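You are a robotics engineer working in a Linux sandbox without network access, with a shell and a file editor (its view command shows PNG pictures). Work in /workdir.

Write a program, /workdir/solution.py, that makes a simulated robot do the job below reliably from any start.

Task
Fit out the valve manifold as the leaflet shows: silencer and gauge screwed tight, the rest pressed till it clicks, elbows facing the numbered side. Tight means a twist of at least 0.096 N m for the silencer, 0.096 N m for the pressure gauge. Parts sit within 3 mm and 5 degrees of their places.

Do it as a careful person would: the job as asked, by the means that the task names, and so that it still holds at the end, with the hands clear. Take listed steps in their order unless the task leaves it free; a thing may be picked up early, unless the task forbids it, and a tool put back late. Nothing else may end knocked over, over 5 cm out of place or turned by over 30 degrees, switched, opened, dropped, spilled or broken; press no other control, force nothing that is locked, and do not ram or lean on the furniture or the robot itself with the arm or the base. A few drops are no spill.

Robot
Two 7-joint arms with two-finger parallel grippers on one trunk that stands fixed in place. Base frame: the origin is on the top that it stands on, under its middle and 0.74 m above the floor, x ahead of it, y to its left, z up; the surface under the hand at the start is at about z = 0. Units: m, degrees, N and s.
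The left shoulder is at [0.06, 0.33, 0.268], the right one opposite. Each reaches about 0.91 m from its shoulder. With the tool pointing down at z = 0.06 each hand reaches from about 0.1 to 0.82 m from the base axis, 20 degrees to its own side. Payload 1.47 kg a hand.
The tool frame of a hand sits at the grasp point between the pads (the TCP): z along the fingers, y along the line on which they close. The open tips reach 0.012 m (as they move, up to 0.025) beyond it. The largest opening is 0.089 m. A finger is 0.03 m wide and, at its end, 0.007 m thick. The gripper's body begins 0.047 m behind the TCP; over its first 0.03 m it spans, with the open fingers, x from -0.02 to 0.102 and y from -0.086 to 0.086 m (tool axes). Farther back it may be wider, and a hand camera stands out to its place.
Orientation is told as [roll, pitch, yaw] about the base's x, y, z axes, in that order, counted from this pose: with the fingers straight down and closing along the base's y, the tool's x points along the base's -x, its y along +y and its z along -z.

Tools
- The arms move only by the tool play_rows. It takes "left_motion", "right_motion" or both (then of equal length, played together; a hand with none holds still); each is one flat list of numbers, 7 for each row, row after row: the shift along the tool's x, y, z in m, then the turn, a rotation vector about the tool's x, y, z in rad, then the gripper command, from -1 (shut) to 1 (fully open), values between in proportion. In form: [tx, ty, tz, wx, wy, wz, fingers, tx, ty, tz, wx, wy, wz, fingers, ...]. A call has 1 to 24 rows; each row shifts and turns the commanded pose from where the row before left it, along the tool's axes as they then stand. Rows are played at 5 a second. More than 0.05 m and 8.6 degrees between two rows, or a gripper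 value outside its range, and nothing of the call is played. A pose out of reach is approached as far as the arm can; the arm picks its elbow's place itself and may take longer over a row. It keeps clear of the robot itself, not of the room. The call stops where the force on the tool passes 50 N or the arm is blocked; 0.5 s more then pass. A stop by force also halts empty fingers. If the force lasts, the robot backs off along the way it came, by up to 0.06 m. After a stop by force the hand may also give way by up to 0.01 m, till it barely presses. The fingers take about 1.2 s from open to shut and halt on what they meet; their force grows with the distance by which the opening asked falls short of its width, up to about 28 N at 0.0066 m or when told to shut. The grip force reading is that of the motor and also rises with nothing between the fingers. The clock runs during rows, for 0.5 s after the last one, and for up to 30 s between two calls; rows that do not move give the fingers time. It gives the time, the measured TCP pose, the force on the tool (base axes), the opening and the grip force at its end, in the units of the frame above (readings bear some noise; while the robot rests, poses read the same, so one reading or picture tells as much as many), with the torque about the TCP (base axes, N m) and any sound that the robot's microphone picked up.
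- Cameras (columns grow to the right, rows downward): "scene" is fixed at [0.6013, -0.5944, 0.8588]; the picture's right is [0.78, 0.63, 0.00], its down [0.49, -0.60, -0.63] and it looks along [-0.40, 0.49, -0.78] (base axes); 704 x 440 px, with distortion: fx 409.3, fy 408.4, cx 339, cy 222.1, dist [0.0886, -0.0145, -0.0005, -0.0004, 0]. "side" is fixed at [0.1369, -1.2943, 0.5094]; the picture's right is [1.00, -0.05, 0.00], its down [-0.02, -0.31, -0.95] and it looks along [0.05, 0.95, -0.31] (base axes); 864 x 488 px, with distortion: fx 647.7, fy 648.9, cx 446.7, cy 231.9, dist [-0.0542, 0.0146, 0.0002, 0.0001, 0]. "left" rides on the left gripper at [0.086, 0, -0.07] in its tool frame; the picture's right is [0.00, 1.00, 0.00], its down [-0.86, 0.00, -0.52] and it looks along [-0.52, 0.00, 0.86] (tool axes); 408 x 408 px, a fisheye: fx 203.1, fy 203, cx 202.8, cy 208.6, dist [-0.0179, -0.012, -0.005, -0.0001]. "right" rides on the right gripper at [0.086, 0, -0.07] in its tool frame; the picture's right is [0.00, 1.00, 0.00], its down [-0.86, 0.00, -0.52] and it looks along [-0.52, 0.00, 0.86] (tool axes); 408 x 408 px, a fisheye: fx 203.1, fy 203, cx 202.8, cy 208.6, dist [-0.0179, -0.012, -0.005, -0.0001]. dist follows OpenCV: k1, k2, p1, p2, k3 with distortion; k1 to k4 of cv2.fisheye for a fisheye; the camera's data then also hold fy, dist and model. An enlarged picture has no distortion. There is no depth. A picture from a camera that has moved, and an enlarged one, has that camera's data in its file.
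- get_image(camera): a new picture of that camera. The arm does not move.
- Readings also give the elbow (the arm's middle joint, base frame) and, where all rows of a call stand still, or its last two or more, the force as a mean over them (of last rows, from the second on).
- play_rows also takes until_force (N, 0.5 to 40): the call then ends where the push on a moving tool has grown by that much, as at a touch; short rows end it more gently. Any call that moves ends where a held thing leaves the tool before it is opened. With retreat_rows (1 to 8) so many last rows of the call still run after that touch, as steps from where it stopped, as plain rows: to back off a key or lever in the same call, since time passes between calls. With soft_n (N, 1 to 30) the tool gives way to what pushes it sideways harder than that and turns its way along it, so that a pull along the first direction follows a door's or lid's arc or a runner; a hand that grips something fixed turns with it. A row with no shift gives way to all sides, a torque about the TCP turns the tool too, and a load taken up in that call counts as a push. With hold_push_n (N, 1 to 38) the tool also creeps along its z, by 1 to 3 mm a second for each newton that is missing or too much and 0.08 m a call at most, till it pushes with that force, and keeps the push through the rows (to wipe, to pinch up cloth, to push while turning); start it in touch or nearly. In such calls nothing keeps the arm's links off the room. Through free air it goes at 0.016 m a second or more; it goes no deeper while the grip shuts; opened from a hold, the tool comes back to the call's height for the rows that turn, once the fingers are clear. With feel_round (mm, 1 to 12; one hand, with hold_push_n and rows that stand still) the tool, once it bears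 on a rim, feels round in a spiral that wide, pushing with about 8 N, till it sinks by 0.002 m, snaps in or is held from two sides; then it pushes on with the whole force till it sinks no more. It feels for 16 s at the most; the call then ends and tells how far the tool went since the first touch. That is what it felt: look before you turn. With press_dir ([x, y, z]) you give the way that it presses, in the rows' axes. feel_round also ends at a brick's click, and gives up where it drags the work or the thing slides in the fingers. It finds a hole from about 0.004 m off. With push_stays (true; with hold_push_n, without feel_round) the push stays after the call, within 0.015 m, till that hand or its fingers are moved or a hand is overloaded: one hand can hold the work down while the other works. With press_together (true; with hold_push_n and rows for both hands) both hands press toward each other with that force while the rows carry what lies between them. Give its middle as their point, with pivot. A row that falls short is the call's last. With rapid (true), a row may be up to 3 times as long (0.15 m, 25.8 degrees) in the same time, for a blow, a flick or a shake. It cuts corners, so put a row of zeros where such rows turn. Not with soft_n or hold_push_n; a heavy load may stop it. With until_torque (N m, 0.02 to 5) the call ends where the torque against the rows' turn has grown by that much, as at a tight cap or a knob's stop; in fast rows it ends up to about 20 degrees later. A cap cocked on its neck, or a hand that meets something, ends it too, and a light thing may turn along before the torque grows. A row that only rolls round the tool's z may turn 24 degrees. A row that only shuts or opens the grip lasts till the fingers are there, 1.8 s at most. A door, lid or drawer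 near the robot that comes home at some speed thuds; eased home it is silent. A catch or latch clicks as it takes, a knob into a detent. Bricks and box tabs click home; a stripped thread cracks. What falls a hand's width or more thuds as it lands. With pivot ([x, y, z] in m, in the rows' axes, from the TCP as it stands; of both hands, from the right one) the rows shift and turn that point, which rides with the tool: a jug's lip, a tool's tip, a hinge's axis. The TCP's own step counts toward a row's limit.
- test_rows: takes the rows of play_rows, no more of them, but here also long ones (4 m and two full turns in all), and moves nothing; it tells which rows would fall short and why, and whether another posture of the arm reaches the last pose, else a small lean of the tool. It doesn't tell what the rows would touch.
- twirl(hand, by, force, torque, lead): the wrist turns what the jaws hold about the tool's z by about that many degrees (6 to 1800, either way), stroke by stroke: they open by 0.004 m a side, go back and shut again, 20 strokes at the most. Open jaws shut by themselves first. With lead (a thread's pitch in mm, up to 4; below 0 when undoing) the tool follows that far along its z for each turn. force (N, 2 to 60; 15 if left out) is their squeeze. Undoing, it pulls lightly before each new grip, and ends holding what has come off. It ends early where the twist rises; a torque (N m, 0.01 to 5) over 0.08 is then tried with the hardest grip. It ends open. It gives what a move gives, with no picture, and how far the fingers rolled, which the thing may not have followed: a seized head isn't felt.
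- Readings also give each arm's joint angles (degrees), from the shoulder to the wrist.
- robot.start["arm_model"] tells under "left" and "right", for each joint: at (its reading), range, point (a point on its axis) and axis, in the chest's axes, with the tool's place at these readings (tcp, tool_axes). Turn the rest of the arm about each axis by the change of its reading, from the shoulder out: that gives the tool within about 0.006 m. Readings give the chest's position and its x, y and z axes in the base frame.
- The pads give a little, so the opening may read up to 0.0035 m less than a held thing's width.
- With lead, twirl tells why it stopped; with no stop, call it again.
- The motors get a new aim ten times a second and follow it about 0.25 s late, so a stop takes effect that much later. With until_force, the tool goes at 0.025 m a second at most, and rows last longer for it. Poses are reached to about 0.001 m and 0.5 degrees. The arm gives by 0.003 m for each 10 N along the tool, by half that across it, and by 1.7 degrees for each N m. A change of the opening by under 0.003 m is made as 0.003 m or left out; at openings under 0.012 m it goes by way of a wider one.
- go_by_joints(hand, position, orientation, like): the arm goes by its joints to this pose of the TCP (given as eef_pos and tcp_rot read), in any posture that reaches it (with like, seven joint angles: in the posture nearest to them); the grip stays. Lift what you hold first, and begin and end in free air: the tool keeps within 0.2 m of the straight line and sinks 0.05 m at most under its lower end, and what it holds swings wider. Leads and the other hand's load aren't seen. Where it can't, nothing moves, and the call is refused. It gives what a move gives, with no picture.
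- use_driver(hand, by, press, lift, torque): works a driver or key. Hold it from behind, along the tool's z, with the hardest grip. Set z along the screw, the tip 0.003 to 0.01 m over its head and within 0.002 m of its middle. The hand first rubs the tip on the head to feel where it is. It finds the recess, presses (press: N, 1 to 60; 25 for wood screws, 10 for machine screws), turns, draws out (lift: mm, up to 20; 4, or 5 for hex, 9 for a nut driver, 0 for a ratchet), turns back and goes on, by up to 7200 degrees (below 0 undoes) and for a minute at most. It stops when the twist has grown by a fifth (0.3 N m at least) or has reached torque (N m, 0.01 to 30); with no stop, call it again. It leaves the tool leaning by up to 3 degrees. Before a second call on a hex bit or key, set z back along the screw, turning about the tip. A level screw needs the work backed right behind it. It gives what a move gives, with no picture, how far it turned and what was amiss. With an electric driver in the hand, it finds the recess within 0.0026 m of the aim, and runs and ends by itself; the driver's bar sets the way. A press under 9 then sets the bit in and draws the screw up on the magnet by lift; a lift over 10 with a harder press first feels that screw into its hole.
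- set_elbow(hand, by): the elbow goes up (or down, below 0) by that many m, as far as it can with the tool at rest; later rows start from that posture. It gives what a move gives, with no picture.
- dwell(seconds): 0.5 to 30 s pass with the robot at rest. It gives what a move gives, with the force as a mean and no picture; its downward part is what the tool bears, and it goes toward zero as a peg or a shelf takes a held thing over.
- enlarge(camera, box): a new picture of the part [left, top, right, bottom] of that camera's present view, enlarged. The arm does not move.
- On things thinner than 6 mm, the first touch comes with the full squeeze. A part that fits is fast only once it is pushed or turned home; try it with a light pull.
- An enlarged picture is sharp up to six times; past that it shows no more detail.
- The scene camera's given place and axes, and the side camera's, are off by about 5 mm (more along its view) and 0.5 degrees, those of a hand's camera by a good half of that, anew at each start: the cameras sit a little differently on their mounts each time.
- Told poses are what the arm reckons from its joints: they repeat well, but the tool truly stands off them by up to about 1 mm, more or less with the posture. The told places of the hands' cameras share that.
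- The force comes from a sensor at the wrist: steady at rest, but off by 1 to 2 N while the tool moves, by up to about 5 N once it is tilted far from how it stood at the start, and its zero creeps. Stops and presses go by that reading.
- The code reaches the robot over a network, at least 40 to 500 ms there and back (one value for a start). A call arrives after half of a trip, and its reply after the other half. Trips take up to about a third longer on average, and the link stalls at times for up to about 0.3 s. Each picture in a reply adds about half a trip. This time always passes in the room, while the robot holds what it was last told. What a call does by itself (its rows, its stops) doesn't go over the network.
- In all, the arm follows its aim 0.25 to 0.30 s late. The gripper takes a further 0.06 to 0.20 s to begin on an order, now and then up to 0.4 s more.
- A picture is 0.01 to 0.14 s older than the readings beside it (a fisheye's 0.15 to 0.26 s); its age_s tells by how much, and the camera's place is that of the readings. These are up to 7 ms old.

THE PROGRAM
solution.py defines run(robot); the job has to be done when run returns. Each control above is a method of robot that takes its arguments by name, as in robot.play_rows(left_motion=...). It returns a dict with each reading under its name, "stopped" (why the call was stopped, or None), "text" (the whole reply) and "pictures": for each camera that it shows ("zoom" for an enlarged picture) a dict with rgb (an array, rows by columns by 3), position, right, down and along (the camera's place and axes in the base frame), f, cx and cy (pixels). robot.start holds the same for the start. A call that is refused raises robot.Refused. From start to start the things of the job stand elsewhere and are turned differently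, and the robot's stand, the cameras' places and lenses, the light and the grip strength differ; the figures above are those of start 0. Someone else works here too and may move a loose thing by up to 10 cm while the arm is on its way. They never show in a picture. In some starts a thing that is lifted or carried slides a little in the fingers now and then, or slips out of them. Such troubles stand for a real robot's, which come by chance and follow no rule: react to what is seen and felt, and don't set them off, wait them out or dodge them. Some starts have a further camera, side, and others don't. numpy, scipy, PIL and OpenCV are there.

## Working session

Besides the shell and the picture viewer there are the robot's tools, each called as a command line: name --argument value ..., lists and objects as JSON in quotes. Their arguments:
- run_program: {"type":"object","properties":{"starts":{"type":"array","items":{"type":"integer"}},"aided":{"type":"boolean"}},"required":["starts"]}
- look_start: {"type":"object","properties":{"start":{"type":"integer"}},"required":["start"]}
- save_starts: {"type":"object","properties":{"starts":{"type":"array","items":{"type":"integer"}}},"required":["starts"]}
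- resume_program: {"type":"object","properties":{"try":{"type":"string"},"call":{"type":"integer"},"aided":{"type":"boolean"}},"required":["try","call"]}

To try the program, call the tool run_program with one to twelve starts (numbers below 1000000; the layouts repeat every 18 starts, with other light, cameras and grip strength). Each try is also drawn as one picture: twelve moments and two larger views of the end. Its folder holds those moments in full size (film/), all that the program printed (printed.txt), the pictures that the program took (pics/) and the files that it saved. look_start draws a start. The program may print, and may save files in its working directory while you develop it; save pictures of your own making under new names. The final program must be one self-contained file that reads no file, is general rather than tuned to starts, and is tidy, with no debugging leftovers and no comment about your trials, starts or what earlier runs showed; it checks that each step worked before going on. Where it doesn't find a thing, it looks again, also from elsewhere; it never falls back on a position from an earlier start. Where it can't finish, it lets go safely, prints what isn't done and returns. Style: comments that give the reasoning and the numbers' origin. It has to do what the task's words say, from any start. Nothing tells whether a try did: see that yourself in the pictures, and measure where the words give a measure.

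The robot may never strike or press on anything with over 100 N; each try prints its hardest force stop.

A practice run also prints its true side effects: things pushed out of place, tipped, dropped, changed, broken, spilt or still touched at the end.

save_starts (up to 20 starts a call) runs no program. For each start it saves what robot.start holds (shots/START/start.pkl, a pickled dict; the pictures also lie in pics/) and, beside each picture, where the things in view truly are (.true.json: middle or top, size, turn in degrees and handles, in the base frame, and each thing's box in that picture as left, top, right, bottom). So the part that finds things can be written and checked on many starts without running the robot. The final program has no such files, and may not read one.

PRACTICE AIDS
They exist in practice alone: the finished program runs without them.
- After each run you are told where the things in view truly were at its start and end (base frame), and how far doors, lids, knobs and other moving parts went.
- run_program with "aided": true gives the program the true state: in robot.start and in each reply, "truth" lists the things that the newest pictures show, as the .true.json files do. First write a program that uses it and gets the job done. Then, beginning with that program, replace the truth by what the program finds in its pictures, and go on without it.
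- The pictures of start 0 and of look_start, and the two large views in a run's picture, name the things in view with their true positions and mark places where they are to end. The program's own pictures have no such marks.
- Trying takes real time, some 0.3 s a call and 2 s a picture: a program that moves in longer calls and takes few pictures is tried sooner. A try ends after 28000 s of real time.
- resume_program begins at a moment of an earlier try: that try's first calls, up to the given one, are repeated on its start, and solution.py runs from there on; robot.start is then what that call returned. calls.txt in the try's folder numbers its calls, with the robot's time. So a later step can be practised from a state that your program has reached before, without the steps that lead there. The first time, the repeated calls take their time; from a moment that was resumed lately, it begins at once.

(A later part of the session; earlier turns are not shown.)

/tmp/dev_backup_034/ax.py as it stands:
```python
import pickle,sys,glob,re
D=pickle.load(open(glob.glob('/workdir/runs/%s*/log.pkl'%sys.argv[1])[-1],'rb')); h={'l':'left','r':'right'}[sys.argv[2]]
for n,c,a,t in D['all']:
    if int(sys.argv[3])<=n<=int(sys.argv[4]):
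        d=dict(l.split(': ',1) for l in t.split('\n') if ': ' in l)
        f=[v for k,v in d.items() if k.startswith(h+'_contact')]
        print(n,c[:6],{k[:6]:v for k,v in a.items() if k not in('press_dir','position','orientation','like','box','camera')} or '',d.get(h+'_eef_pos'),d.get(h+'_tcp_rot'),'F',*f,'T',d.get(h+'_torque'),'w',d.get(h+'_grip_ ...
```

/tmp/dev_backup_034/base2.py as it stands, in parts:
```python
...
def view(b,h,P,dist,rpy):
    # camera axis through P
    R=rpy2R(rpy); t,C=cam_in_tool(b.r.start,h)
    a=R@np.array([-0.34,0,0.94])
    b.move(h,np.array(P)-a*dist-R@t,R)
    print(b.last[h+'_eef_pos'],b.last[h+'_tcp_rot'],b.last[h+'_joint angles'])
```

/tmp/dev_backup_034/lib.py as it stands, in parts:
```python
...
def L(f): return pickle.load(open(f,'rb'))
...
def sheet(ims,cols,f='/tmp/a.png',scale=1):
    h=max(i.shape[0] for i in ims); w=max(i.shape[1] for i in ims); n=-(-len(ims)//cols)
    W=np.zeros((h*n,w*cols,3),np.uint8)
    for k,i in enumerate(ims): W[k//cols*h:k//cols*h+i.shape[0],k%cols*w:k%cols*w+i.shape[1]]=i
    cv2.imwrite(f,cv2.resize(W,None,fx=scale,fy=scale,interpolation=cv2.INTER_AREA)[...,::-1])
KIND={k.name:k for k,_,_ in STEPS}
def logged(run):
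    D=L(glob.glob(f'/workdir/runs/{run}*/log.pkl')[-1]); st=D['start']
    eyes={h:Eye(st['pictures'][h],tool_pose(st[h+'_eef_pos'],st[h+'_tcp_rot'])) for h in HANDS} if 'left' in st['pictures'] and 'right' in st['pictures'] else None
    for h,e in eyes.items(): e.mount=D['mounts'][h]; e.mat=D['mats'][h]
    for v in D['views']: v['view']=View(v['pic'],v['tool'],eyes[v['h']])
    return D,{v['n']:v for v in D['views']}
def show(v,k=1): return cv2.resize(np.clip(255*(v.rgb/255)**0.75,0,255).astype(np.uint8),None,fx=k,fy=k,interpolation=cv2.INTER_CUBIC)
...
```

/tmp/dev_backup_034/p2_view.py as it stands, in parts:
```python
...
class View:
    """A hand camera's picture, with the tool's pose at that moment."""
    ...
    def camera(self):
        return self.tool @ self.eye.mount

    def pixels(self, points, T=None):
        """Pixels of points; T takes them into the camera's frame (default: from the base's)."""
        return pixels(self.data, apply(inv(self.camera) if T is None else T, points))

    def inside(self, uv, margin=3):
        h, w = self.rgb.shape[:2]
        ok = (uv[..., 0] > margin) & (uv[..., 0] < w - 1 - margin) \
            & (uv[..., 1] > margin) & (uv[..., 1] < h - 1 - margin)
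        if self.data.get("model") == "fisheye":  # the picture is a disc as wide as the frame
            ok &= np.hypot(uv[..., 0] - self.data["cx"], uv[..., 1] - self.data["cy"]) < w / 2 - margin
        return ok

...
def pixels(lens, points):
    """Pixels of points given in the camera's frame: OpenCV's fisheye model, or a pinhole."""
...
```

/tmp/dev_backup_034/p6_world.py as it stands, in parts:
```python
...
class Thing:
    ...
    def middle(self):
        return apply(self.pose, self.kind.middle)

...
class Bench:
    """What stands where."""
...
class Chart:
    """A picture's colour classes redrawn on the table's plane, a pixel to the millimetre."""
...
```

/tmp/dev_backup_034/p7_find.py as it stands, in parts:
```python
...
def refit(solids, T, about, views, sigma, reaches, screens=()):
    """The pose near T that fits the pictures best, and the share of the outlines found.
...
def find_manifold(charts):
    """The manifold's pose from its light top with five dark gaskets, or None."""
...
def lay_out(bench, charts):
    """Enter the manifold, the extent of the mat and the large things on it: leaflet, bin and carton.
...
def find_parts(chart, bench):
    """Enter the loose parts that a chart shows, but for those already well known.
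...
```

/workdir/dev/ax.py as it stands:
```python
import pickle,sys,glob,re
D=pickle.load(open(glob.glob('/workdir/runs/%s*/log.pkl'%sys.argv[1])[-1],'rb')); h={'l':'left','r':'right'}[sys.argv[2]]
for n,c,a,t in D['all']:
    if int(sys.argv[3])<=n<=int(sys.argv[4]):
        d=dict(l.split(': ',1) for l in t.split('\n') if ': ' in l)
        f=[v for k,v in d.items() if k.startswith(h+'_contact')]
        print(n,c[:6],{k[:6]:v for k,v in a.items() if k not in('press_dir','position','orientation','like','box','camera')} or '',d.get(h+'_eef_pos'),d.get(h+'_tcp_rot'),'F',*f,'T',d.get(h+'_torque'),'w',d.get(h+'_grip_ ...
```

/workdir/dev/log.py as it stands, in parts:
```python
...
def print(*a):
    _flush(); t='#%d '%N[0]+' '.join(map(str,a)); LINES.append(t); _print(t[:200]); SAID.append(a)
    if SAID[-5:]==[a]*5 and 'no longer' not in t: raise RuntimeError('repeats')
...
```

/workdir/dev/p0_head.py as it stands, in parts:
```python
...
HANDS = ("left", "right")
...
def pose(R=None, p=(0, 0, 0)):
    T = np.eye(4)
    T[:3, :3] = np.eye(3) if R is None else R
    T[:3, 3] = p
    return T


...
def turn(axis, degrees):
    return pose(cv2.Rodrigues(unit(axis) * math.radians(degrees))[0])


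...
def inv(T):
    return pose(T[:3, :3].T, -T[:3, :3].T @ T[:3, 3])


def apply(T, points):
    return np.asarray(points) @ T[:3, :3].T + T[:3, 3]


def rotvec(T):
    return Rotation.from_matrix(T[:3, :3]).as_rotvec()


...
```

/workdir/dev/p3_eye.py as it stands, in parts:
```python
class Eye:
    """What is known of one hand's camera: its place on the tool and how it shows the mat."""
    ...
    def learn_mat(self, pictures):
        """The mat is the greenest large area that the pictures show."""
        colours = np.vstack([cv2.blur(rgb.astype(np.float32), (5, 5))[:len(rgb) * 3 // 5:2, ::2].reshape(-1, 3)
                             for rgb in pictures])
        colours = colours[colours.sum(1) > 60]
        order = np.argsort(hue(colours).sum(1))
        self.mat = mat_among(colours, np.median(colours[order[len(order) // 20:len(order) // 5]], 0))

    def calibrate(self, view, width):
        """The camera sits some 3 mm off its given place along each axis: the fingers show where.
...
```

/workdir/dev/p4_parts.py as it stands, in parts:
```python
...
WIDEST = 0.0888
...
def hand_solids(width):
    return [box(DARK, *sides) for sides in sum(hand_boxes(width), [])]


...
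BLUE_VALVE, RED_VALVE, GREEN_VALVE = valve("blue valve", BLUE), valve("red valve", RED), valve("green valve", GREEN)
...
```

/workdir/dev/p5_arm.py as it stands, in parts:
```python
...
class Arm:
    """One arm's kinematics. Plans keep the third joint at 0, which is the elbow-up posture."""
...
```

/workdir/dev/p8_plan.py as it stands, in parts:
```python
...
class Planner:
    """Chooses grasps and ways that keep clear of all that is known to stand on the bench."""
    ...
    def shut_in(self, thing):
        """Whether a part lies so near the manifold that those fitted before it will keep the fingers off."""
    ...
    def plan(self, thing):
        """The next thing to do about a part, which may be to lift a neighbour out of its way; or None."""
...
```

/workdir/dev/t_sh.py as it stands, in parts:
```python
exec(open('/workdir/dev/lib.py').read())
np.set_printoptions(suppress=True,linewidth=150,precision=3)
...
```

View /workdir/runs/044_start1029/film.png

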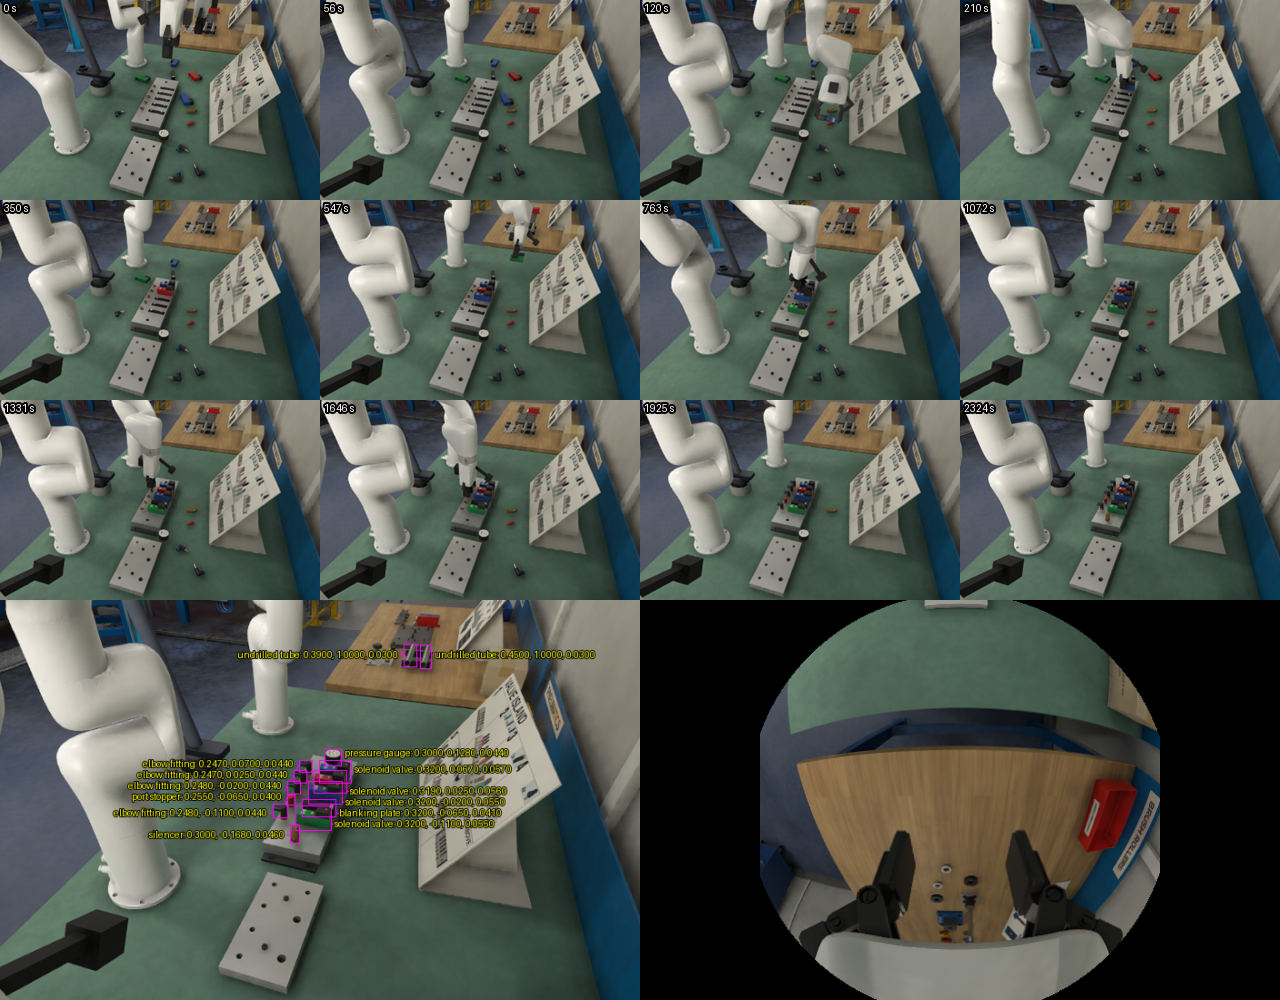

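```bash
cd /workdir/dev; python3 ax.py 044_start1029 r 61 74; echo; python3 ax.py 044_start1029 r 105 118; echo; python3 ax.py 044_start1020 r 62 75
```

```text
61 enlarg  None None F T None w None   
62 play_r  [0.3085, 0.0706, 0.0791] [-0.3, 3.6, -179.7] F [0.0, -0.4, 0.3] T [0.05, 0.01, 0.0] w 0.0199   
63 play_r  [0.3083, 0.0699, 0.0775] [0.3, 3.7, 179.8] F [0.4, -0.1, 0.3] T [0.03, 0.07, 0.0] w 0.0199   
64 play_r  [0.3081, 0.0703, 0.0785] [-0.2, 3.5, -179.7] F [0.3, -0.3, 0.3] T [0.04, 0.05, 0.0] w 0.0199   
65 play_r {'hold_p': 8} [0.3079, 0.0703, 0.0739] [-0.1, 4.0, -179.8] F [-2.8, -3.3, 7.1] T [-0.06, -0.15, -0.1] w 0.0199   
66 play_r {'hold_p': 10, 'feel_r': 4} [0.3069, 0.0697, 0.0701] [-0.9, 4.7, 178.8] F [-0.7, -7.4, 12.0] T [-0.24, -0.09, 0.32] w 0.0199   
67 play_r {'hold_p': 18, 'soft_n': 3} [0.3069, 0.0695, 0.0693] [-0.9, 5.1, 178.9] F [-1.6, -2.3, 17.7] T [-0.08, -0.08, 0.02] w 0.0199   
68 play_r {'hold_p': 24, 'soft_n': 3} [0.3072, 0.0699, 0.0666] [-0.8, 4.5, 179.1] F [-0.2, -2.2, 23.7] T [-0.12, 0.17, 0.02] w 0.0199 snap  
69 play_r  [0.3072, 0.0699, 0.0665] [-0.8, 4.4, 179.1] F [0.2, -0.3, 0.4] T [0.04, 0.03, 0.01] w 0.0325   
70 play_r {'soft_n': 3} [0.3073, 0.0698, 0.0666] [0.2, 4.0, 179.2] F [0.2, -0.1, 0.2] T [0.01, 0.03, 0.0] w 0.0325   
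71 play_r  [0.3029, 0.0698, 0.1265] [0.1, 4.0, 179.2] F [0.4, -0.2, 0.2] T [0.02, 0.06, 0.0] w 0.0325   
72 play_r  [0.3342, -0.7349, 0.3015] [-0.1, -0.4, -89.8] F [0.0, -0.1, 0.2] T [0.02, 0.0, 0.0] w 0.0325   
73 play_r  [0.3341, -0.7341, 0.3016] [-0.1, -0.3, -89.8] F [0.1, -0.1, 0.2] T [0.03, 0.01, 0.0] w 0.0325   
74 go_by_ {'hand': 'right'} [0.3346, -0.7347, 0.3001] [-0.1, -0.3, -89.8] F [0.1, -0.3, 0.2] T [0.05, 0.01, 0.0] w 0.0325   

105 enlarg  None None F T None w None   
106 play_r  [0.3093, 0.0239, 0.0759] [-0.2, -0.5, -179.9] F [0.1, -0.2, 0.6] T [0.03, 0.03, 0.0] w 0.0199   
107 play_r  [0.3101, 0.026, 0.0764] [0.3, -0.4, -180.0] F [0.0, -0.3, 0.6] T [0.05, 0.02, 0.0] w 0.0199   
108 play_r  [0.3102, 0.0257, 0.0762] [-0.3, -0.1, -179.9] F [0.0, -0.2, 0.4] T [0.04, 0.01, -0.01] w 0.0199   
109 play_r {'hold_p': 8} [0.309, 0.0256, 0.072] [-0.2, 0.3, -179.9] F [-5.0, -2.5, 8.2] T [-0.05, -0.14, -0.07] w 0.0199   
110 play_r {'hold_p': 10, 'feel_r': 4} [0.3084, 0.0255, 0.0682] [0.6, 1.1, 178.9] F [-2.6, -14.6, 12.4] T [-0.36, -0.19, 0.33] w 0.0199   
111 play_r {'hold_p': 18, 'soft_n': 3} [0.3081, 0.0252, 0.0677] [0.2, 1.6, 178.9] F [-1.1, -3.1, 19.1] T [-0.03, -0.08, 0.03] w 0.0199   
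112 play_r {'hold_p': 24, 'soft_n': 3} [0.308, 0.025, 0.0657] [0.0, 1.5, 179.0] F [-0.2, -1.0, 1.4] T [0.09, 0.3, 0.08] w 0.0199 snap ['stopped in row 4 (right hand): the force on the tool passed its limit at 50 N (the reading'] 
113 play_r  [0.3081, 0.025, 0.0656] [0.0, 1.5, 179.0] F [0.1, -0.6, 0.4] T [0.09, 0.02, -0.01] w 0.0325   
114 play_r {'soft_n': 3} [0.3081, 0.025, 0.0656] [0.0, 1.5, 179.0] F [0.1, -0.5, 0.5] T [0.08, 0.01, 0.0] w 0.0325   
115 play_r  [0.3061, 0.0247, 0.1257] [0.0, 1.5, 179.1] F [0.2, -0.4, 0.3] T [0.07, 0.02, -0.01] w 0.0325   
116 play_r  [0.3336, -0.7338, 0.3013] [0.0, -0.4, -90.2] F [0.1, -0.2, 0.5] T [0.04, 0.02, -0.01] w 0.0325   
117 play_r  [0.3333, -0.734, 0.3012] [0.0, -0.4, -90.2] F [0.1, -0.4, 0.4] T [0.07, 0.02, -0.01] w 0.0325   
118 go_by_ {'hand': 'right'} [0.3346, -0.7353, 0.3002] [-0.2, 0.0, -90.2] F [0.0, -0.4, 0.5] T [0.05, 0.01, -0.01] w 0.0325   

62 enlarg  None None F T None w None   
63 play_r  [0.2594, 0.2703, 0.0765] [0.3, -0.4, -180.0] F [0.2, 0.0, -1.2] T [0.01, 0.05, 0.01] w 0.0198   
64 play_r  [0.259, 0.2697, 0.0762] [-0.3, -0.1, -180.0] F [-0.1, -0.2, -1.1] T [0.04, 0.01, 0.0] w 0.0198   
65 play_r {'hold_p': 8} [0.2578, 0.2708, 0.072] [-0.4, 0.0, -180.0] F [-2.7, -3.2, 7.6] T [-0.07, -0.03, -0.01] w 0.0198   
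66 play_r {'hold_p': 10, 'feel_r': 4} [0.2574, 0.267, 0.068] [-5.8, 1.3, -179.8] F [-0.4, -0.1, 0.7] T [0.01, -0.04, 0.0] w 0.0198  ['stopped in row 12 (right hand): it sank and bears again, or is held from two sides; the co'] 
67 play_r {'hold_p': 18, 'soft_n': 3} [0.2571, 0.2666, 0.0675] [-6.6, 1.7, -179.9] F [-1.3, -2.6, 17.5] T [0.02, -0.13, -0.04] w 0.0198   
68 play_r {'hold_p': 24, 'soft_n': 3} [0.2579, 0.2667, 0.0659] [-6.2, 0.6, -179.9] F [-0.1, -0.1, 21.9] T [-0.07, 0.13, -0.01] w 0.0198   
69 play_r {'hold_p': 30, 'soft_n': 3} [0.2579, 0.267, 0.065] [-6.2, 0.5, -179.9] F [-1.0, -1.6, 28.9] T [-0.12, 0.01, -0.02] w 0.0198 snap  
70 play_r  [0.258, 0.2669, 0.065] [-6.2, 0.4, -179.9] F [-0.2, 0.2, 0.1] T [-0.01, -0.02, 0.0] w 0.0323   
71 play_r {'soft_n': 3} [0.2582, 0.2672, 0.0651] [-5.1, 0.2, -179.9] F [0.4, 0.3, -0.1] T [-0.02, 0.05, 0.0] w 0.0323   
72 play_r  [0.2577, 0.261, 0.1251] [-5.1, 0.2, -180.0] F [0.0, 0.2, -0.1] T [-0.01, 0.01, 0.01] w 0.0323   
73 play_r  [0.3604, -0.694, 0.2944] [-0.1, 0.0, -93.0] F [0.0, -0.2, -0.3] T [0.04, 0.01, 0.01] w 0.0323   
74 play_r  [0.3412, -0.7339, 0.3004] [-0.1, -0.3, -89.8] F [0.0, -0.2, -0.1] T [0.04, 0.01, 0.0] w 0.0323   
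75 go_by_ {'hand': 'left'} [0.3414, -0.7337, 0.3003] [-0.1, -0.3, -89.8] F [0.2, -0.1, -0.2] T [0.03, 0.03, 0.0] w 0.0323   
```

```bash
cd /workdir/runs/044_start1023; cat pics/012_left.json; echo; cat pics/020_zoom.json; echo; cat pics/000_left.json; ls /workdir/shots | head -30; cat calls.txt
```

```text
{"position": [0.2901, -0.1062, 0.3665], "right": [-1.0, -0.0006, -0.001], "down": [-0.0012, 0.8539, 0.5204], "along": [0.0005, 0.5204, -0.8539], "f": 203.1, "cx": 202.8, "cy": 208.6, "fy": 203.0, "dist": [-0.0179, -0.012, -0.005, -0.0001], "model": "fisheye", "age_s": 0.178}
{"position": [0.2898, 0.5845, 0.3696], "right": [-1.0, 0.0, 0.0004], "down": [0.0002, 0.8545, 0.5194], "along": [-0.0004, 0.5194, -0.8545], "f": 260.2, "cx": 203.3, "cy": 116.0, "age_s": 0.16}
{"position": [0.3001, -0.0596, 0.4037], "right": [-0.0016, 1.0, 0.0002], "down": [0.8552, 0.0013, 0.5183], "along": [0.5183, 0.001, -0.8552], "f": 203.1, "cx": 202.8, "cy": 208.6, "fy": 203.0, "dist": [-0.0179, -0.012, -0.005, -0.0001], "model": "fisheye", "age_s": 0.175}0
1
10
11
12
13
14
15
16
17
2
3
4
5
6
7
8
9
1 5.7 s play_rows
2 6.7 s play_rows
3 8.4 s go_by_joints
4 14.1 s play_rows
5 17.7 s play_rows
6 19.0 s go_by_joints
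7 24.5 s play_rows
8 25.3 s play_rows
9 25.4 s get_image
10 28.1 s play_rows
11 28.1 s get_image
12 30.6 s play_rows
13 30.6 s get_image
14 33.3 s play_rows
15 33.4 s get_image
16 33.5 s enlarge
17 35.7 s play_rows
18 37.8 s go_by_joints
19 43.5 s play_rows
20 44.3 s play_rows
21 44.4 s get_image
22 47.1 s play_rows
23 47.1 s get_image
24 49.8 s play_rows
25 49.9 s get_image
26 52.5 s play_rows
27 52.6 s get_image
28 52.7 s enlarge
```

```bash
cd /workdir/dev; cat > t_tilt.py <<'E'
exec(open('/workdir/dev/lib.py').read())
run=sys.argv[1]; k=int(sys.argv[2]); D,V=logged(run); ims=[]
for n,v in V.items():
    if v['who'] in('aim','sight') and len(v['fitted'])>k:
        kind,T=KIND[v['fitted'][k][0]],v['fitted'][k][1]; view=v['view']
        if not view.inside(view.pixels(apply(T,kind.middle))): continue
        best=max((refit(kind.solids,T@turn(X,a),T,[view],(1,1,1,5,2,1),(10,6,3,2),[(hand_solids(v['w'][v['h']])[:6],v['tool'])]) for a in (0,6,-6)),key=lambda r:r[1])
        E=inv(T)@best[0]; print(n,v['who'],(E[:3,3]*1000).round(1),np.degrees(rotvec(E)).round(1),round(best[1],2))
        im=show(view); cv2.putText(im,str(n),(5,20),0,0.7,(255,255,0),2); ims.append(im)
sheet(ims[:12],4,scale=0.8)
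E
python3 t_tilt.py 044_start1029 0
```

```text
105 aim [-0.2 -0.1 -0.2] [ 0.3 -1.1 -0.7] 0.97
```

View /tmp/a.png

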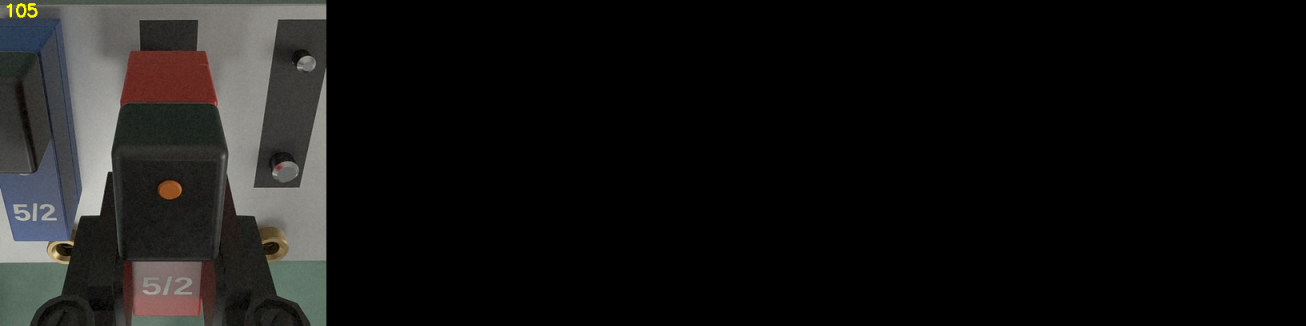

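```bash
cd /workdir/dev; cat > t_tilt.py <<'E'
exec(open('/workdir/dev/lib.py').read())
run=sys.argv[1]; k=int(sys.argv[2]); D,V=logged(run); ims=[]
for n,v in V.items():
    if len(v['fitted'])>k:
        kind,T=KIND[v['fitted'][k][0]],v['fitted'][k][1]; view=v['view']
        if view.inside(view.pixels(apply(T,kind.points))).mean()<0.2 or (apply(inv(view.camera),T[:3,3])[2]<0.02): continue
        if np.linalg.norm((view.camera[:3,3]-T[:3,3])[:2])>0.2: continue
        best=max((refit(kind.solids,T@turn(X,a),T,[view],(1,1,1,5,2,1),(10,6,3,2),[(hand_solids(v['w'][v['h']])[:6],v['tool'])]) for a in (0,6,-6)),key=lambda r:r[1])
        E=inv(T)@best[0]; print(n,v['who'],(E[:3,3]*1000).round(1),np.degrees(rotvec(E)).round(1),round(best[1],2))
        im=show(view); cv2.putText(im,str(n),(5,20),0,0.7,(255,255,0),2); ims.append(im)
sheet(ims[:20],5,scale=0.7)
E
python3 t_tilt.py 044_start1029 0
```

```text
105 aim [-0.2 -0.1 -0.2] [ 0.3 -1.1 -0.7] 0.97
214 survey [-0.  -0.1 -0.1] [ 2.6  0.1 -0.1] 0.84
216 survey [-0.   0.1  0. ] [ 2.2 -0.  -0.1] 0.76
225 survey [-0.1 -0.4  0.1] [ 4.5 -0.2  0. ] 0.76
277 survey [0.1 0.2 0.1] [ 5.   0.1 -0. ] 1.0
279 survey [0.1 0.1 0. ] [ 3.  -0.1 -0.1] 0.91
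288 survey [-0.1 -0.1 -0. ] [ 7.3 -0.3 -0. ] 0.9
299 look [-0.4 -0.7 -0.1] [9.1 0.1 0.1] 0.85
302 look [ 1.1  1.7 -0.1] [7.2 0.8 0.3] 0.74
304 look [-1.6 -1.6  0.3] [ 1.3 -0.7 -0.7] 0.65
368 aim [-1.5 -0.   0.8] [ 7.6 -0.9  0. ] 0.96
471 survey [ 0.1  0.  -0. ] [ 2.2  0.4 -0.1] 1.0
473 survey [-0.2  0.5 -0.1] [ 4.9 -0.5 -0.1] 0.89
482 survey [-0.1 -0.2  0. ] [ 7.8 -0.2 -0.1] 0.89
```

View /tmp/a.png

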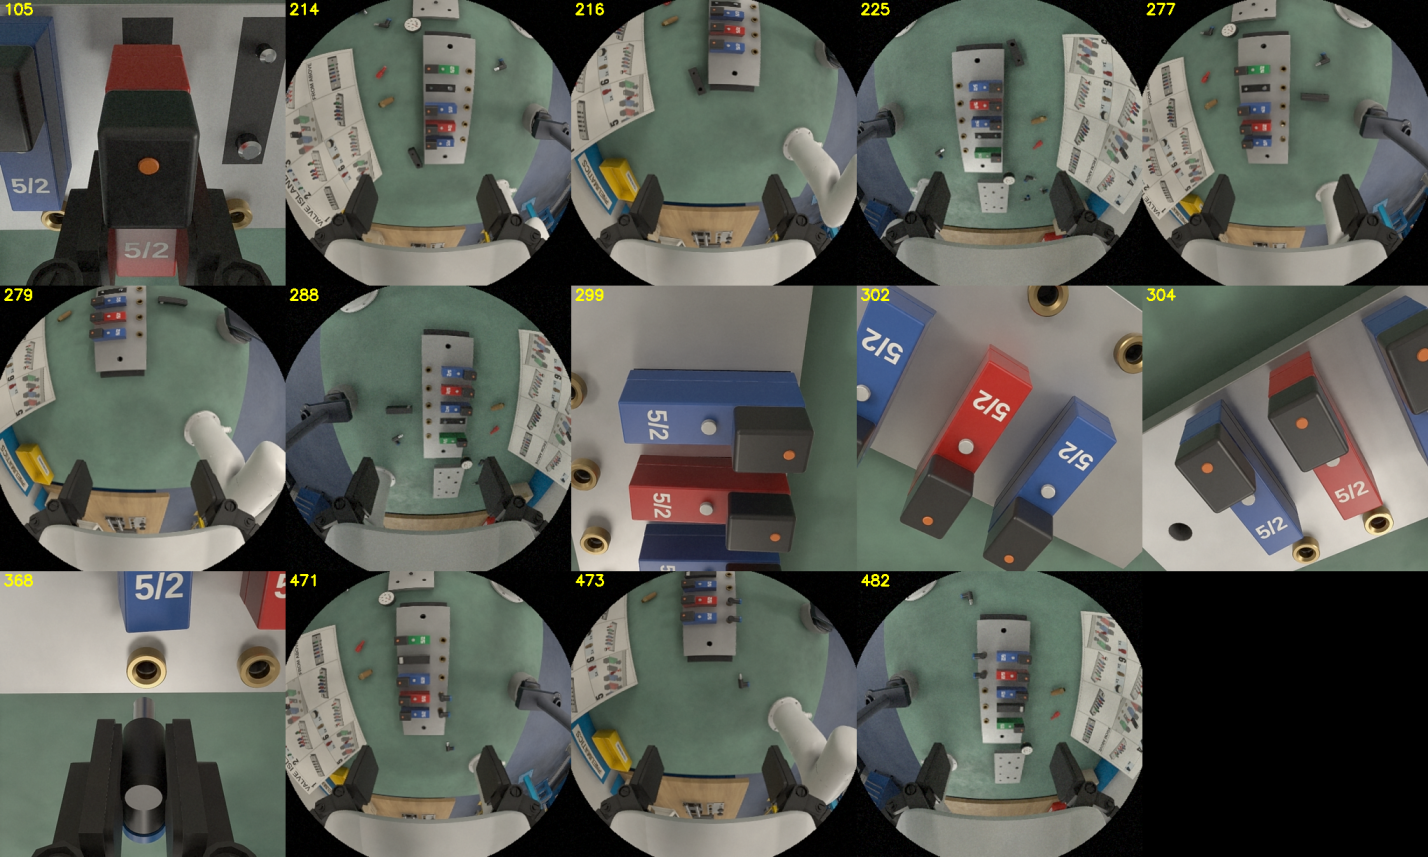

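```bash
cd /workdir/dev; python3 ax.py 044_start1029 l 196 210; python3 - <<'E'
import pickle
D=pickle.load(open('/workdir/runs/044_start1029/log.pkl','rb'))
for n,c,a,t in D['all']:
    if n in(206,112): print(n,t[:1500]); print()
E
```

```text
196 play_r  [0.3106, -0.1094, 0.0658] [0.4, -0.4, 179.8] F [0.3, 0.2, -0.8] T [-0.04, 0.04, 0.02] w 0.0325   
197 play_r {'soft_n': 3} [0.3106, -0.1094, 0.0658] [0.1, -1.0, 179.8] F [0.3, 0.6, -1.0] T [-0.09, 0.03, 0.02] w 0.0325   
198 play_r  [0.3118, -0.1091, 0.1256] [0.1, -1.0, 179.9] F [0.6, 0.5, -1.1] T [-0.07, 0.08, 0.02] w 0.0325   
199 play_r  [0.3099, 0.243, 0.0996] [0.3, 0.0, 106.7] F [0.8, 0.4, -0.8] T [-0.06, 0.1, 0.01] w 0.0888   
200 enlarg  None None F T None w None   
201 play_r  [0.3048, 0.2574, 0.0927] [-0.2, 0.5, 106.7] F [0.3, 0.2, -0.9] T [-0.04, 0.04, 0.02] w 0.0316   
202 play_r  [0.3036, 0.2571, 0.0566] [0.3, 1.0, 107.2] F [0.9, 0.2, -0.4] T [-0.04, 0.12, 0.02] w 0.0316   
203 play_r {'until_': 4} [0.3048, 0.257, 0.0308] [-0.2, 0.5, 107.2] F [0.4, 0.1, -0.7] T [-0.02, 0.05, 0.01] w 0.0316   
204 play_r  [0.3049, 0.2571, 0.0309] [-0.2, 0.5, 106.7] F [0.2, 0.3, -0.9] T [-0.06, 0.02, 0.02] w 0.0199   
205 play_r  [0.3043, 0.2575, 0.091] [-0.2, 0.5, 106.7] F [0.4, 0.2, -0.7] T [-0.03, 0.06, 0.02] w 0.0199   
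206 play_r  [0.3296, -0.0036, 0.1302] [0.1, 0.0, 167.8] F [0.4, -0.2, -0.5] T [0.0, 0.05, 0.02] w 0.0092  ['stopped in row 10 (left hand): the held thing left the tool; the commanded pose is now the'] 
207 play_r  [0.3296, -0.0038, 0.1302] [0.2, 0.1, 167.7] F [0.6, 0.0, -0.6] T [0.01, 0.08, 0.01] w 0.0171   
208 play_r  [0.3294, -0.0038, 0.1905] [0.3, 0.2, 167.7] F [0.6, 0.1, -0.4] T [-0.01, 0.08, 0.02] w 0.0171   
209 play_r  [0.3341, 0.7351, 0.302] [0.1, 0.0, 89.9] F [0.6, 0.3, -0.9] T [-0.04, 0.08, 0.02] w 0.0171   
210 go_by_ {'hand': 'left'} [0.3355, 0.7355, 0.3] [0.1, 0.0, 89.9] F [0.1, 0.4, -0.5] T [-0.07, 0.0, 0.02] w 0.0171   
112 t: 338.5
left_eef_pos: [0.3357, 0.734, 0.3001]
left_tcp_rot: [0.1, -0.1, 89.9]
left_contact_force: [0.5, 0.1, -0.9]
left_mean force: [0.26, 0.16, -0.75]
left_torque: [-0.02, 0.07, 0.02]
left_grip_width: 0.0888
left_grasp_force: 0.0
left_joint angles: [-52.0, 1.9, -3.7, 102.8, 0.0, 75.3, -145.8]
left_elbow: [0.0959, 0.3812, 0.5589]
right_eef_pos: [0.308, 0.025, 0.0657]
right_tcp_rot: [0.0, 1.5, 179.0]
right_contact_force: [-0.2, -1.0, 1.4]
right_mean force: [-1.5, -3.87, 20.36]
right_torque: [0.09, 0.3, 0.08]
right_grip_width: 0.0199
right_grasp_force: 27.0
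right_joint angles: [29.8, 9.6, 25.3, 136.7, -9.5, 34.1, 63.6]
right_elbow: [0.132, -0.2629, 0.5489]
right joints allow a turn about the tool's z of: [110.0, -270.0]
chest position: [0.0001, -0.0, 0.268]
chest axes: [[1.0, 0.0, 0.0], [0.0, 1.0, 0.0], [0.0, 0.0, 1.0]]
heard: snap
stops so far: 1, the hardest at 50 N
stopped in row 4 (right hand): the force on the tool passed its limit at 50 N (the readings are from after the stop); the commanded pose is now the measured one

206 t: 590.9
left_eef_pos: [0.3296, -0.0036, 0.1302]
left_tcp_rot: [0.1, 0.0, 167.8]
left_contact_force: [0.4, -0.2, -0.5]
left_torque: [0.0, 0.05, 0.02]
left_grip_width: 0.0092
left_grasp_force: 0.3
left_joint angles: [-7.1, 0.3, 58.2, 134.2, -0.3, 45.6, 39.0]
left_elbow: [0.0949, 0.2889, 0.5609]
right_eef_pos: [0.3347, -0.7345, 0.2996]
right_tcp_rot: [-0.1, 0.0, -89.9]
right_contact_force: [-0.1, 0.5, 0.1]
right_torque: [-0.07, -0.01, -0.01]
right_grip_width: 0.0888
right_grasp_force: 0.0
right_joint angles: [-58.9, 1.9, 3.2, 102.9, -0.2, 75.2, -145.7]
right_elbow: [0.0951, -0.3821, 0.5591]
left joints allow a turn about the tool's z of: [210.0, -130.0]
chest position: [0.0001, -0.0, 0.268]
chest axes: [[1.0, 0.0, 0.0], [0.0, 1.0, 0.0], [0.0, 0.0, 1.0]]
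stops so far: 1, the hardest at 50 N
stopped in row 10 (left hand): the held thing left the tool; the commanded pose is now the measured one
```

```bash
cd /workdir/dev; python3 ax.py 044_start1020 l 380 390 q | cut -c1-330; python3 ax.py 044_start1020 r 386 387 q | cut -c1-330; grep -n "does not get" ../runs/044_start1021/trace.txt; grep -o "look[^#]*\[#14[0-9][^]]*\]" ../runs/044_start1021/trace.txt;  python3 ax.py 044_start1021 r 143 150 q | cut -c1-330; python3 ax.py 044_start1021 r 178 184 q | cut -c1-330; grep -o "\[#18[0-9][^]]*\]" ../runs/044_start1021/trace.txt; grep -o "\[#14[0-9][^]]*\]" ../runs/044_start1021/trace.txt
```

```text
380 play_r  [0.3351, 0.7349, 0.3001] [-0.1, -0.2, 89.8] F [0.0, 0.1, 0.1] T [-0.01, 0.04, 0.04] w 0.0883   [-163.4, -6.6, 104.1, 102.9, 6.6, 75.3, -151.1]
381 go_by_ {'hand': 'right'} [0.335, 0.735, 0.3001] [-0.1, -0.2, 89.8] F [0.1, -0.1, 0.2] T [0.01, 0.05, 0.04] w 0.0883   [-163.4, -6.6, 104.1, 102.9, 6.6, 75.4, -151.1]
382 go_by_ {'hand': 'left'} [0.335, 0.7351, 0.2999] [0.0, 0.1, 90.1] F [0.1, 0.1, 0.0] T [-0.02, 0.04, 0.04] w 0.0883   [-60.8, 2.1, 5.1, 102.6, -0.1, 75.4, -145.6]
383 play_r  [0.4079, -0.1815, 0.1258] [0.3, 0.2, 12.4] F [-0.1, 0.1, 0.4] T [-0.02, 0.02, 0.03] w 0.0883   [25.3, 42.3, 42.1, 84.5, -29.7, 65.0, -94.8]
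384 play_r  [0.2585, -0.3394, 0.0956] [0.1, 0.2, -0.2] F [0.1, 0.2, 0.5] T [-0.04, 0.04, 0.04] w 0.0883   [56.1, 62.5, 38.8, 51.3, -34.9, 75.5, -93.8]
385 enlarg  None None F T None w None   None
386 play_r  [0.2387, -0.3471, 0.0852] [0.1, -0.3, -0.5] F [-0.3, 0.5, -0.3] T [-0.07, -0.01, 0.04] w 0.0198   [53.9, 99.4, 127.7, 49.4, -123.8, 110.7, -86.8]
387 play_r  [0.2385, -0.3472, 0.0853] [0.0, -0.3, -0.6] F [0.1, 0.3, -0.5] T [-0.05, 0.04, 0.04] w 0.0198   [53.9, 99.4, 127.7, 49.4, -123.8, 110.7, -86.8]
388 play_r  [0.2385, -0.3472, 0.0853] [0.0, -0.3, -0.6] F [0.2, 0.6, -0.6] T [-0.08, 0.06, 0.04] w 0.0198   [53.9, 99.4, 127.7, 49.4, -123.8, 110.7, -86.8]
389 play_r  [0.2385, -0.3472, 0.0853] [0.0, -0.3, -0.6] F [0.0, 0.4, -0.6] T [-0.06, 0.04, 0.04] w 0.0198   [53.9, 99.4, 127.7, 49.4, -123.8, 110.7, -86.8]
390 play_r  [0.2385, -0.3472, 0.0853] [0.0, -0.3, -0.6] F [-0.2, 0.4, -0.4] T [-0.06, 0.01, 0.05] w 0.0282   [53.9, 99.4, 127.7, 49.4, -123.8, 110.7, -86.8]
386 play_r  [0.3349, -0.7348, 0.2999] [0.1, -0.1, -90.0] F [-0.1, 0.2, -0.1] T [-0.03, -0.02, 0.01] w 0.0541   [-164.0, -6.7, 104.7, 102.8, 6.7, 75.5, -150.9]
387 play_r  [0.3349, -0.7348, 0.2999] [0.1, -0.1, -90.0] F [-0.1, 0.3, -0.1] T [-0.04, -0.01, 0.01] w 0.0541   [-164.0, -6.7, 104.7, 102.8, 6.7, 75.5, -150.9]
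6:#149 blue valve at station 3: the right hand does not get to [0.2  0.32 0.08]
8:#183 blue valve at station 3: the right hand does not get to [0.21 0.31 0.05]
look r blu 198.9,311.0,9.7 0.80 [#142 row 16 (row 16: the arm would meet the robot's body; short by 0.008 m and 0.0 degrees)]
143 play_r  [0.2121, 0.2846, 0.2247] [1.1, 0.7, -119.9] F [-0.2, -0.1, -0.6] T [0.0, -0.04, -0.02] w 0.0816   [43.6, 44.9, 55.2, 69.8, -37.1, 82.5, 34.7]
144 go_by_ {'hand': 'right'} [0.3348, -0.7355, 0.3001] [0.3, 0.0, -90.1] F [0.2, -0.3, 0.3] T [0.03, 0.03, -0.02] w 0.0816   [-46.4, 2.0, -9.8, 102.8, 0.6, 75.1, -146.2]
145 play_r  [0.3628, 0.1489, 0.1532] [1.0, -0.3, -116.0] F [0.7, -0.3, -0.8] T [0.01, 0.1, -0.02] w 0.0816   [25.1, 27.7, 39.1, 99.3, -20.8, 60.4, 7.5]
146 play_r  [0.2085, 0.2875, 0.1086] [1.0, 0.2, -119.7] F [-0.3, 0.0, 0.2] T [0.0, -0.05, -0.02] w 0.0816   [52.3, 44.4, 34.9, 80.5, -27.7, 63.7, 31.6]
147 play_r  [0.2085, 0.2872, 0.1082] [1.0, 0.3, -119.7] F [0.7, 0.1, -0.2] T [-0.03, 0.11, -0.02] w 0.0816   [52.1, 44.3, 35.0, 80.8, -27.7, 63.5, 31.7]
148 play_r  [0.2085, 0.2872, 0.1082] [1.0, 0.3, -119.7] F [0.4, 0.1, 0.0] T [-0.02, 0.07, -0.02] w 0.0816   [52.1, 44.3, 35.0, 80.8, -27.7, 63.5, 31.7]
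149 play_r  [0.2085, 0.2872, 0.1082] [1.0, 0.3, -119.7] F [0.6, 0.2, -0.2] T [-0.04, 0.09, -0.02] w 0.0816   [52.1, 44.3, 35.0, 80.8, -27.7, 63.5, 31.7]
150 play_r  [0.2085, 0.2872, 0.1082] [1.0, 0.3, -119.7] F [0.7, 0.3, -0.3] T [-0.05, 0.11, -0.02] w 0.0884   [52.1, 44.3, 35.0, 80.8, -27.7, 63.5, 31.7]
178 enlarg  None None F T None w None   None
179 play_r  [0.2293, 0.2431, 0.0859] [-1.2, 14.6, -35.3] F [0.1, 0.0, 0.0] T [0.0, 0.02, -0.05] w 0.0524   [25.8, 47.0, 54.0, 97.7, -28.4, 51.1, -58.5]
180 play_r  [0.2162, 0.3017, 0.0865] [0.3, 14.9, -29.9] F [0.1, 0.0, -0.1] T [0.01, 0.02, -0.03] w 0.0524   [36.6, 54.6, 51.2, 82.0, -30.1, 56.7, -62.0]
181 play_r  [0.2094, 0.3047, 0.059] [-0.1, 15.1, -30.1] F [0.4, -0.5, -0.5] T [0.08, 0.08, -0.05] w 0.0524   [38.1, 57.1, 49.6, 82.0, -31.1, 54.3, -61.5]
182 play_r  [0.2096, 0.3047, 0.0593] [0.0, 15.1, -30.1] F [0.0, -0.4, -0.4] T [0.06, 0.02, -0.05] w 0.0524   [38.1, 57.0, 49.6, 82.0, -31.1, 54.3, -61.5]
183 play_r  [0.2096, 0.3044, 0.058] [-0.1, 15.1, -30.1] F [0.3, -0.1, -0.3] T [0.02, 0.06, -0.03] w 0.0524   [38.1, 57.1, 49.5, 82.0, -31.2, 54.2, -61.5]
184 play_r  [0.2096, 0.3044, 0.058] [-0.1, 15.1, -30.1] F [0.0, -0.5, -0.2] T [0.09, 0.01, -0.05] w 0.0605   [38.1, 57.1, 49.6, 82.0, -31.2, 54.2, -61.5]
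[#181 row 1 (row 1: the arm would meet the robot's body; short by 0.009 m and 0.0 degrees)]
[#182 row 1 (row 1: the arm would meet the robot's body; short by 0.008 m and 0.0 degrees)]
[#183 row 1 (row 1: the arm would meet the robot's body; short by 0.007 m and 0.0 degrees)]
[#142 row 16 (row 16: the arm would meet the robot's body; short by 0.008 m and 0.0 degrees)]
[#143 row 4 (row 4: the arm would meet the other arm; short by 0.025 m and 0.0 degrees)]
[#146 row 7 (row 7: the arm would meet the robot's body; short by 0.005 m and 0.0 degrees)]
[#147 row 1 (row 1: the arm would meet the robot's body; short by 0.044 m and 1.0 degrees)]
[#148 row 1 (row 1: the arm would meet the robot's body; short by 0.044 m and 0.0 degrees)]
[#149 row 1 (row 1: the arm would meet the robot's body; short by 0.044 m and 0.0 degrees)]
```

```bash
cd /workdir/dev; cat > t_hang.py <<'E'
exec(open('/workdir/dev/lib.py').read())
import faulthandler; faulthandler.dump_traceback_later(200,exit=True)
P='/workdir/runs/044_start1023/pics/'
def pic(n):
    d=json.load(open(P+n+'.json')); d['rgb']=cv2.imread(P+n+'.png')[...,::-1].copy(); return d
st=L('/workdir/shots/15/start.pkl')
MOUNT=pose(np.array([[0,1,0],[-0.855,0,-0.518],[-0.518,0,0.855]]).T,(0.086,0,-0.07)); MOUNT[:3,:3]=Rotation.from_matrix(MOUNT[:3,:3]).as_matrix()
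def tool(p): return pose(Rotation.from_matrix(np.stack([p[k] for k in('right','down','along')],1)).as_matrix(),p['position'])@inv(MOUNT)
views=[]
for h,names,z in(('left',['012','014','017','019'],'020'),('right',['027','029','032','034'],'035')):
    p=pic('000_'+h); e=Eye(p,tool(p)); ps=[pic(n+'_'+h) for n in names]; views+=[View(p,tool(p),e) for p in ps]
    t=time.time(); e.learn_mat([p['rgb'] for p in ps]); zp=pic(z+'_zoom'); e.calibrate(View(zp,tool(ps[-1]),e),WIDEST); print(h,'cal',time.time()-t,e.mount[:3,3])
B=Bench([Arm(st,h).shoulder for h in HANDS]); charts=[Chart(v,WIDEST) for v in views]
B.manifold=find_manifold(charts); print(B.manifold); lay_out(B,charts)
for c in charts:
    t=time.time(); find_parts(c,B); print(time.time()-t,len(B.loose))
for th in B.loose: print(th.kind.name,th.middle.round(3),round(th.score,2))
PL=Planner({h:Arm(st,h) for h in HANDS},B)
for th in B.loose:
    t=time.time(); s=PL.shut_in(th); print(th.kind.name,s,round(time.time()-t,1))
    if s or th.kind is BLUE_VALVE:
        t=time.time(); p=PL.plan(th); print('  plan',p and (p.hand,p.opening,p.fitter),round(time.time()-t,1))
E
timeout 300 python3 t_hang.py
```

```text
left cal 0.490917444229126 [ 0.088751   -0.0029205  -0.07126905]
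right cal 0.4601733684539795 [ 0.0838775  -0.00154996 -0.06970761]
[[ 9.99975416e-01  7.01174081e-03  5.28425322e-05  2.48335493e-01]
 [-7.01175776e-03  9.99975364e-01  3.27707674e-04 -2.20468724e-01]
 [-5.05434291e-05 -3.28070137e-04  9.99999945e-01  3.20777626e-02]
 [ 0.00000000e+00  0.00000000e+00  0.00000000e+00  1.00000000e+00]]
6.917911529541016 5
3.585416555404663 5
0.1655597686767578 5
0.12985825538635254 5
4.627428770065308 6
5.100846290588379 8
5.116991996765137 11
3.742779016494751 12
blue valve [0.36  0.247 0.01 ] 0.65
red valve [ 0.397 -0.139  0.01 ] 0.82
green valve [0.496 0.053 0.01 ] 0.79
blue valve [0.285 0.128 0.01 ] 0.76
blanking plate [0.241 0.015 0.01 ] 0.55
elbow [ 0.327 -0.292  0.007] 0.6
gauge [ 0.366 -0.472  0.016] 0.67
silencer [ 0.372 -0.408  0.01 ] 0.91
stopper [ 0.144 -0.59   0.007] 0.55
elbow [ 0.188 -0.422  0.007] 0.45
elbow [ 0.038 -0.511  0.007] 0.51
elbow [ 0.304 -0.727  0.007] 0.51
blue valve False 0.0
  plan ('left', np.float64(0.084), 'right') 0.0
red valve False 0.0
green valve False 0.0
blue valve False 0.0
  plan ('left', np.float64(0.084), 'right') 0.0
blanking plate False 0.7
elbow False 0.5
gauge False 0.0
silencer False 0.6
stopper False 0.0
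elbow False 1.0
elbow False 0.0
elbow False 0.0
```

```bash
cd /workdir/runs; ls -l --time-style=full-iso 044_start1023 044_start1023/pics | tail -32 | awk '{print $7,$9}' | tr '\n' ' '; echo; for d in 044_*; do echo $d $(stat -c %y $d/solution.py | cut -c12-19) $(ls -t $d/pics/* | tail -1 | xargs stat -c %y | cut -c12-19) $(ls -t $d/pics/* | head -1 | xargs stat -c %y | cut -c12-19) $(stat -c %y $d/calls.txt | cut -c12-19) $(stat -c %y $d/log.pkl 2>/dev/null| cut -c12-19); done; free -m; nproc; dmesg 2>/dev/null | tail -5; cat /sys/fs/cgroup/memory.max /sys/fs/cgroup/memory.peak /sys/fs/cgroup/memory.events 2>/dev/null
```

```text
02:33:36.060593812 solution.py       00:00:00.000000000 000_left.json 00:00:00.000000000 000_left.png 00:00:00.000000000 000_right.json 00:00:00.000000000 000_right.png 00:00:00.000000000 000_scene.json 00:00:00.000000000 000_scene.png 00:00:00.000000000 000_side.json 00:00:00.000000000 000_side.png 00:00:00.000000000 012_left.json 00:00:00.000000000 012_left.png 00:00:00.000000000 014_left.json 00:00:00.000000000 014_left.png 00:00:00.000000000 017_left.json 00:00:00.000000000 017_left.png 00:00:00.000000000 019_left.json 00:00:00.000000000 019_left.png 00:00:00.000000000 020_zoom.json 00:00:00.000000000 020_zoom.png 00:00:00.000000000 027_right.json 00:00:00.000000000 027_right.png 00:00:00.000000000 029_right.json 00:00:00.000000000 029_right.png 00:00:00.000000000 032_right.json 00:00:00.000000000 032_right.png 00:00:00.000000000 034_right.json 00:00:00.000000000 034_right.png 00:00:00.000000000 035_zoom.json 00:00:00.000000000 035_zoom.png 
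044_start1020 02:33:34 00:00:00 00:00:00 00:00:00 04:06:27
044_start1021 02:31:59 00:00:00 00:00:00 00:00:00 03:24:52
044_start1022 02:32:02 00:00:00 00:00:00 00:00:00 03:25:44
044_start1023 02:33:36 00:00:00 00:00:00 00:00:00
044_start1024 02:33:30 00:00:00 00:00:00 00:00:00 03:35:38
044_start1025 02:32:47 00:00:00 00:00:00 00:00:00 03:24:42
044_start1027 02:33:34 00:00:00 00:00:00 00:00:00 03:32:18
044_start1029 02:32:01 00:00:00 00:00:00 00:00:00 03:42:41
044_start1032 02:31:59 00:00:00 00:00:00 00:00:00 03:46:33
044_start1035 02:32:46 00:00:00 00:00:00 00:00:00 03:40:59
044_start1036 02:32:40 00:00:00 00:00:00 00:00:00 03:53:44
044_start1037 02:32:47 00:00:00 00:00:00 00:00:00 03:47:16
               total        used        free      shared  buff/cache   available
Mem:            3984         321        3247          13         649        3663
Swap:              0           0           0
2
```

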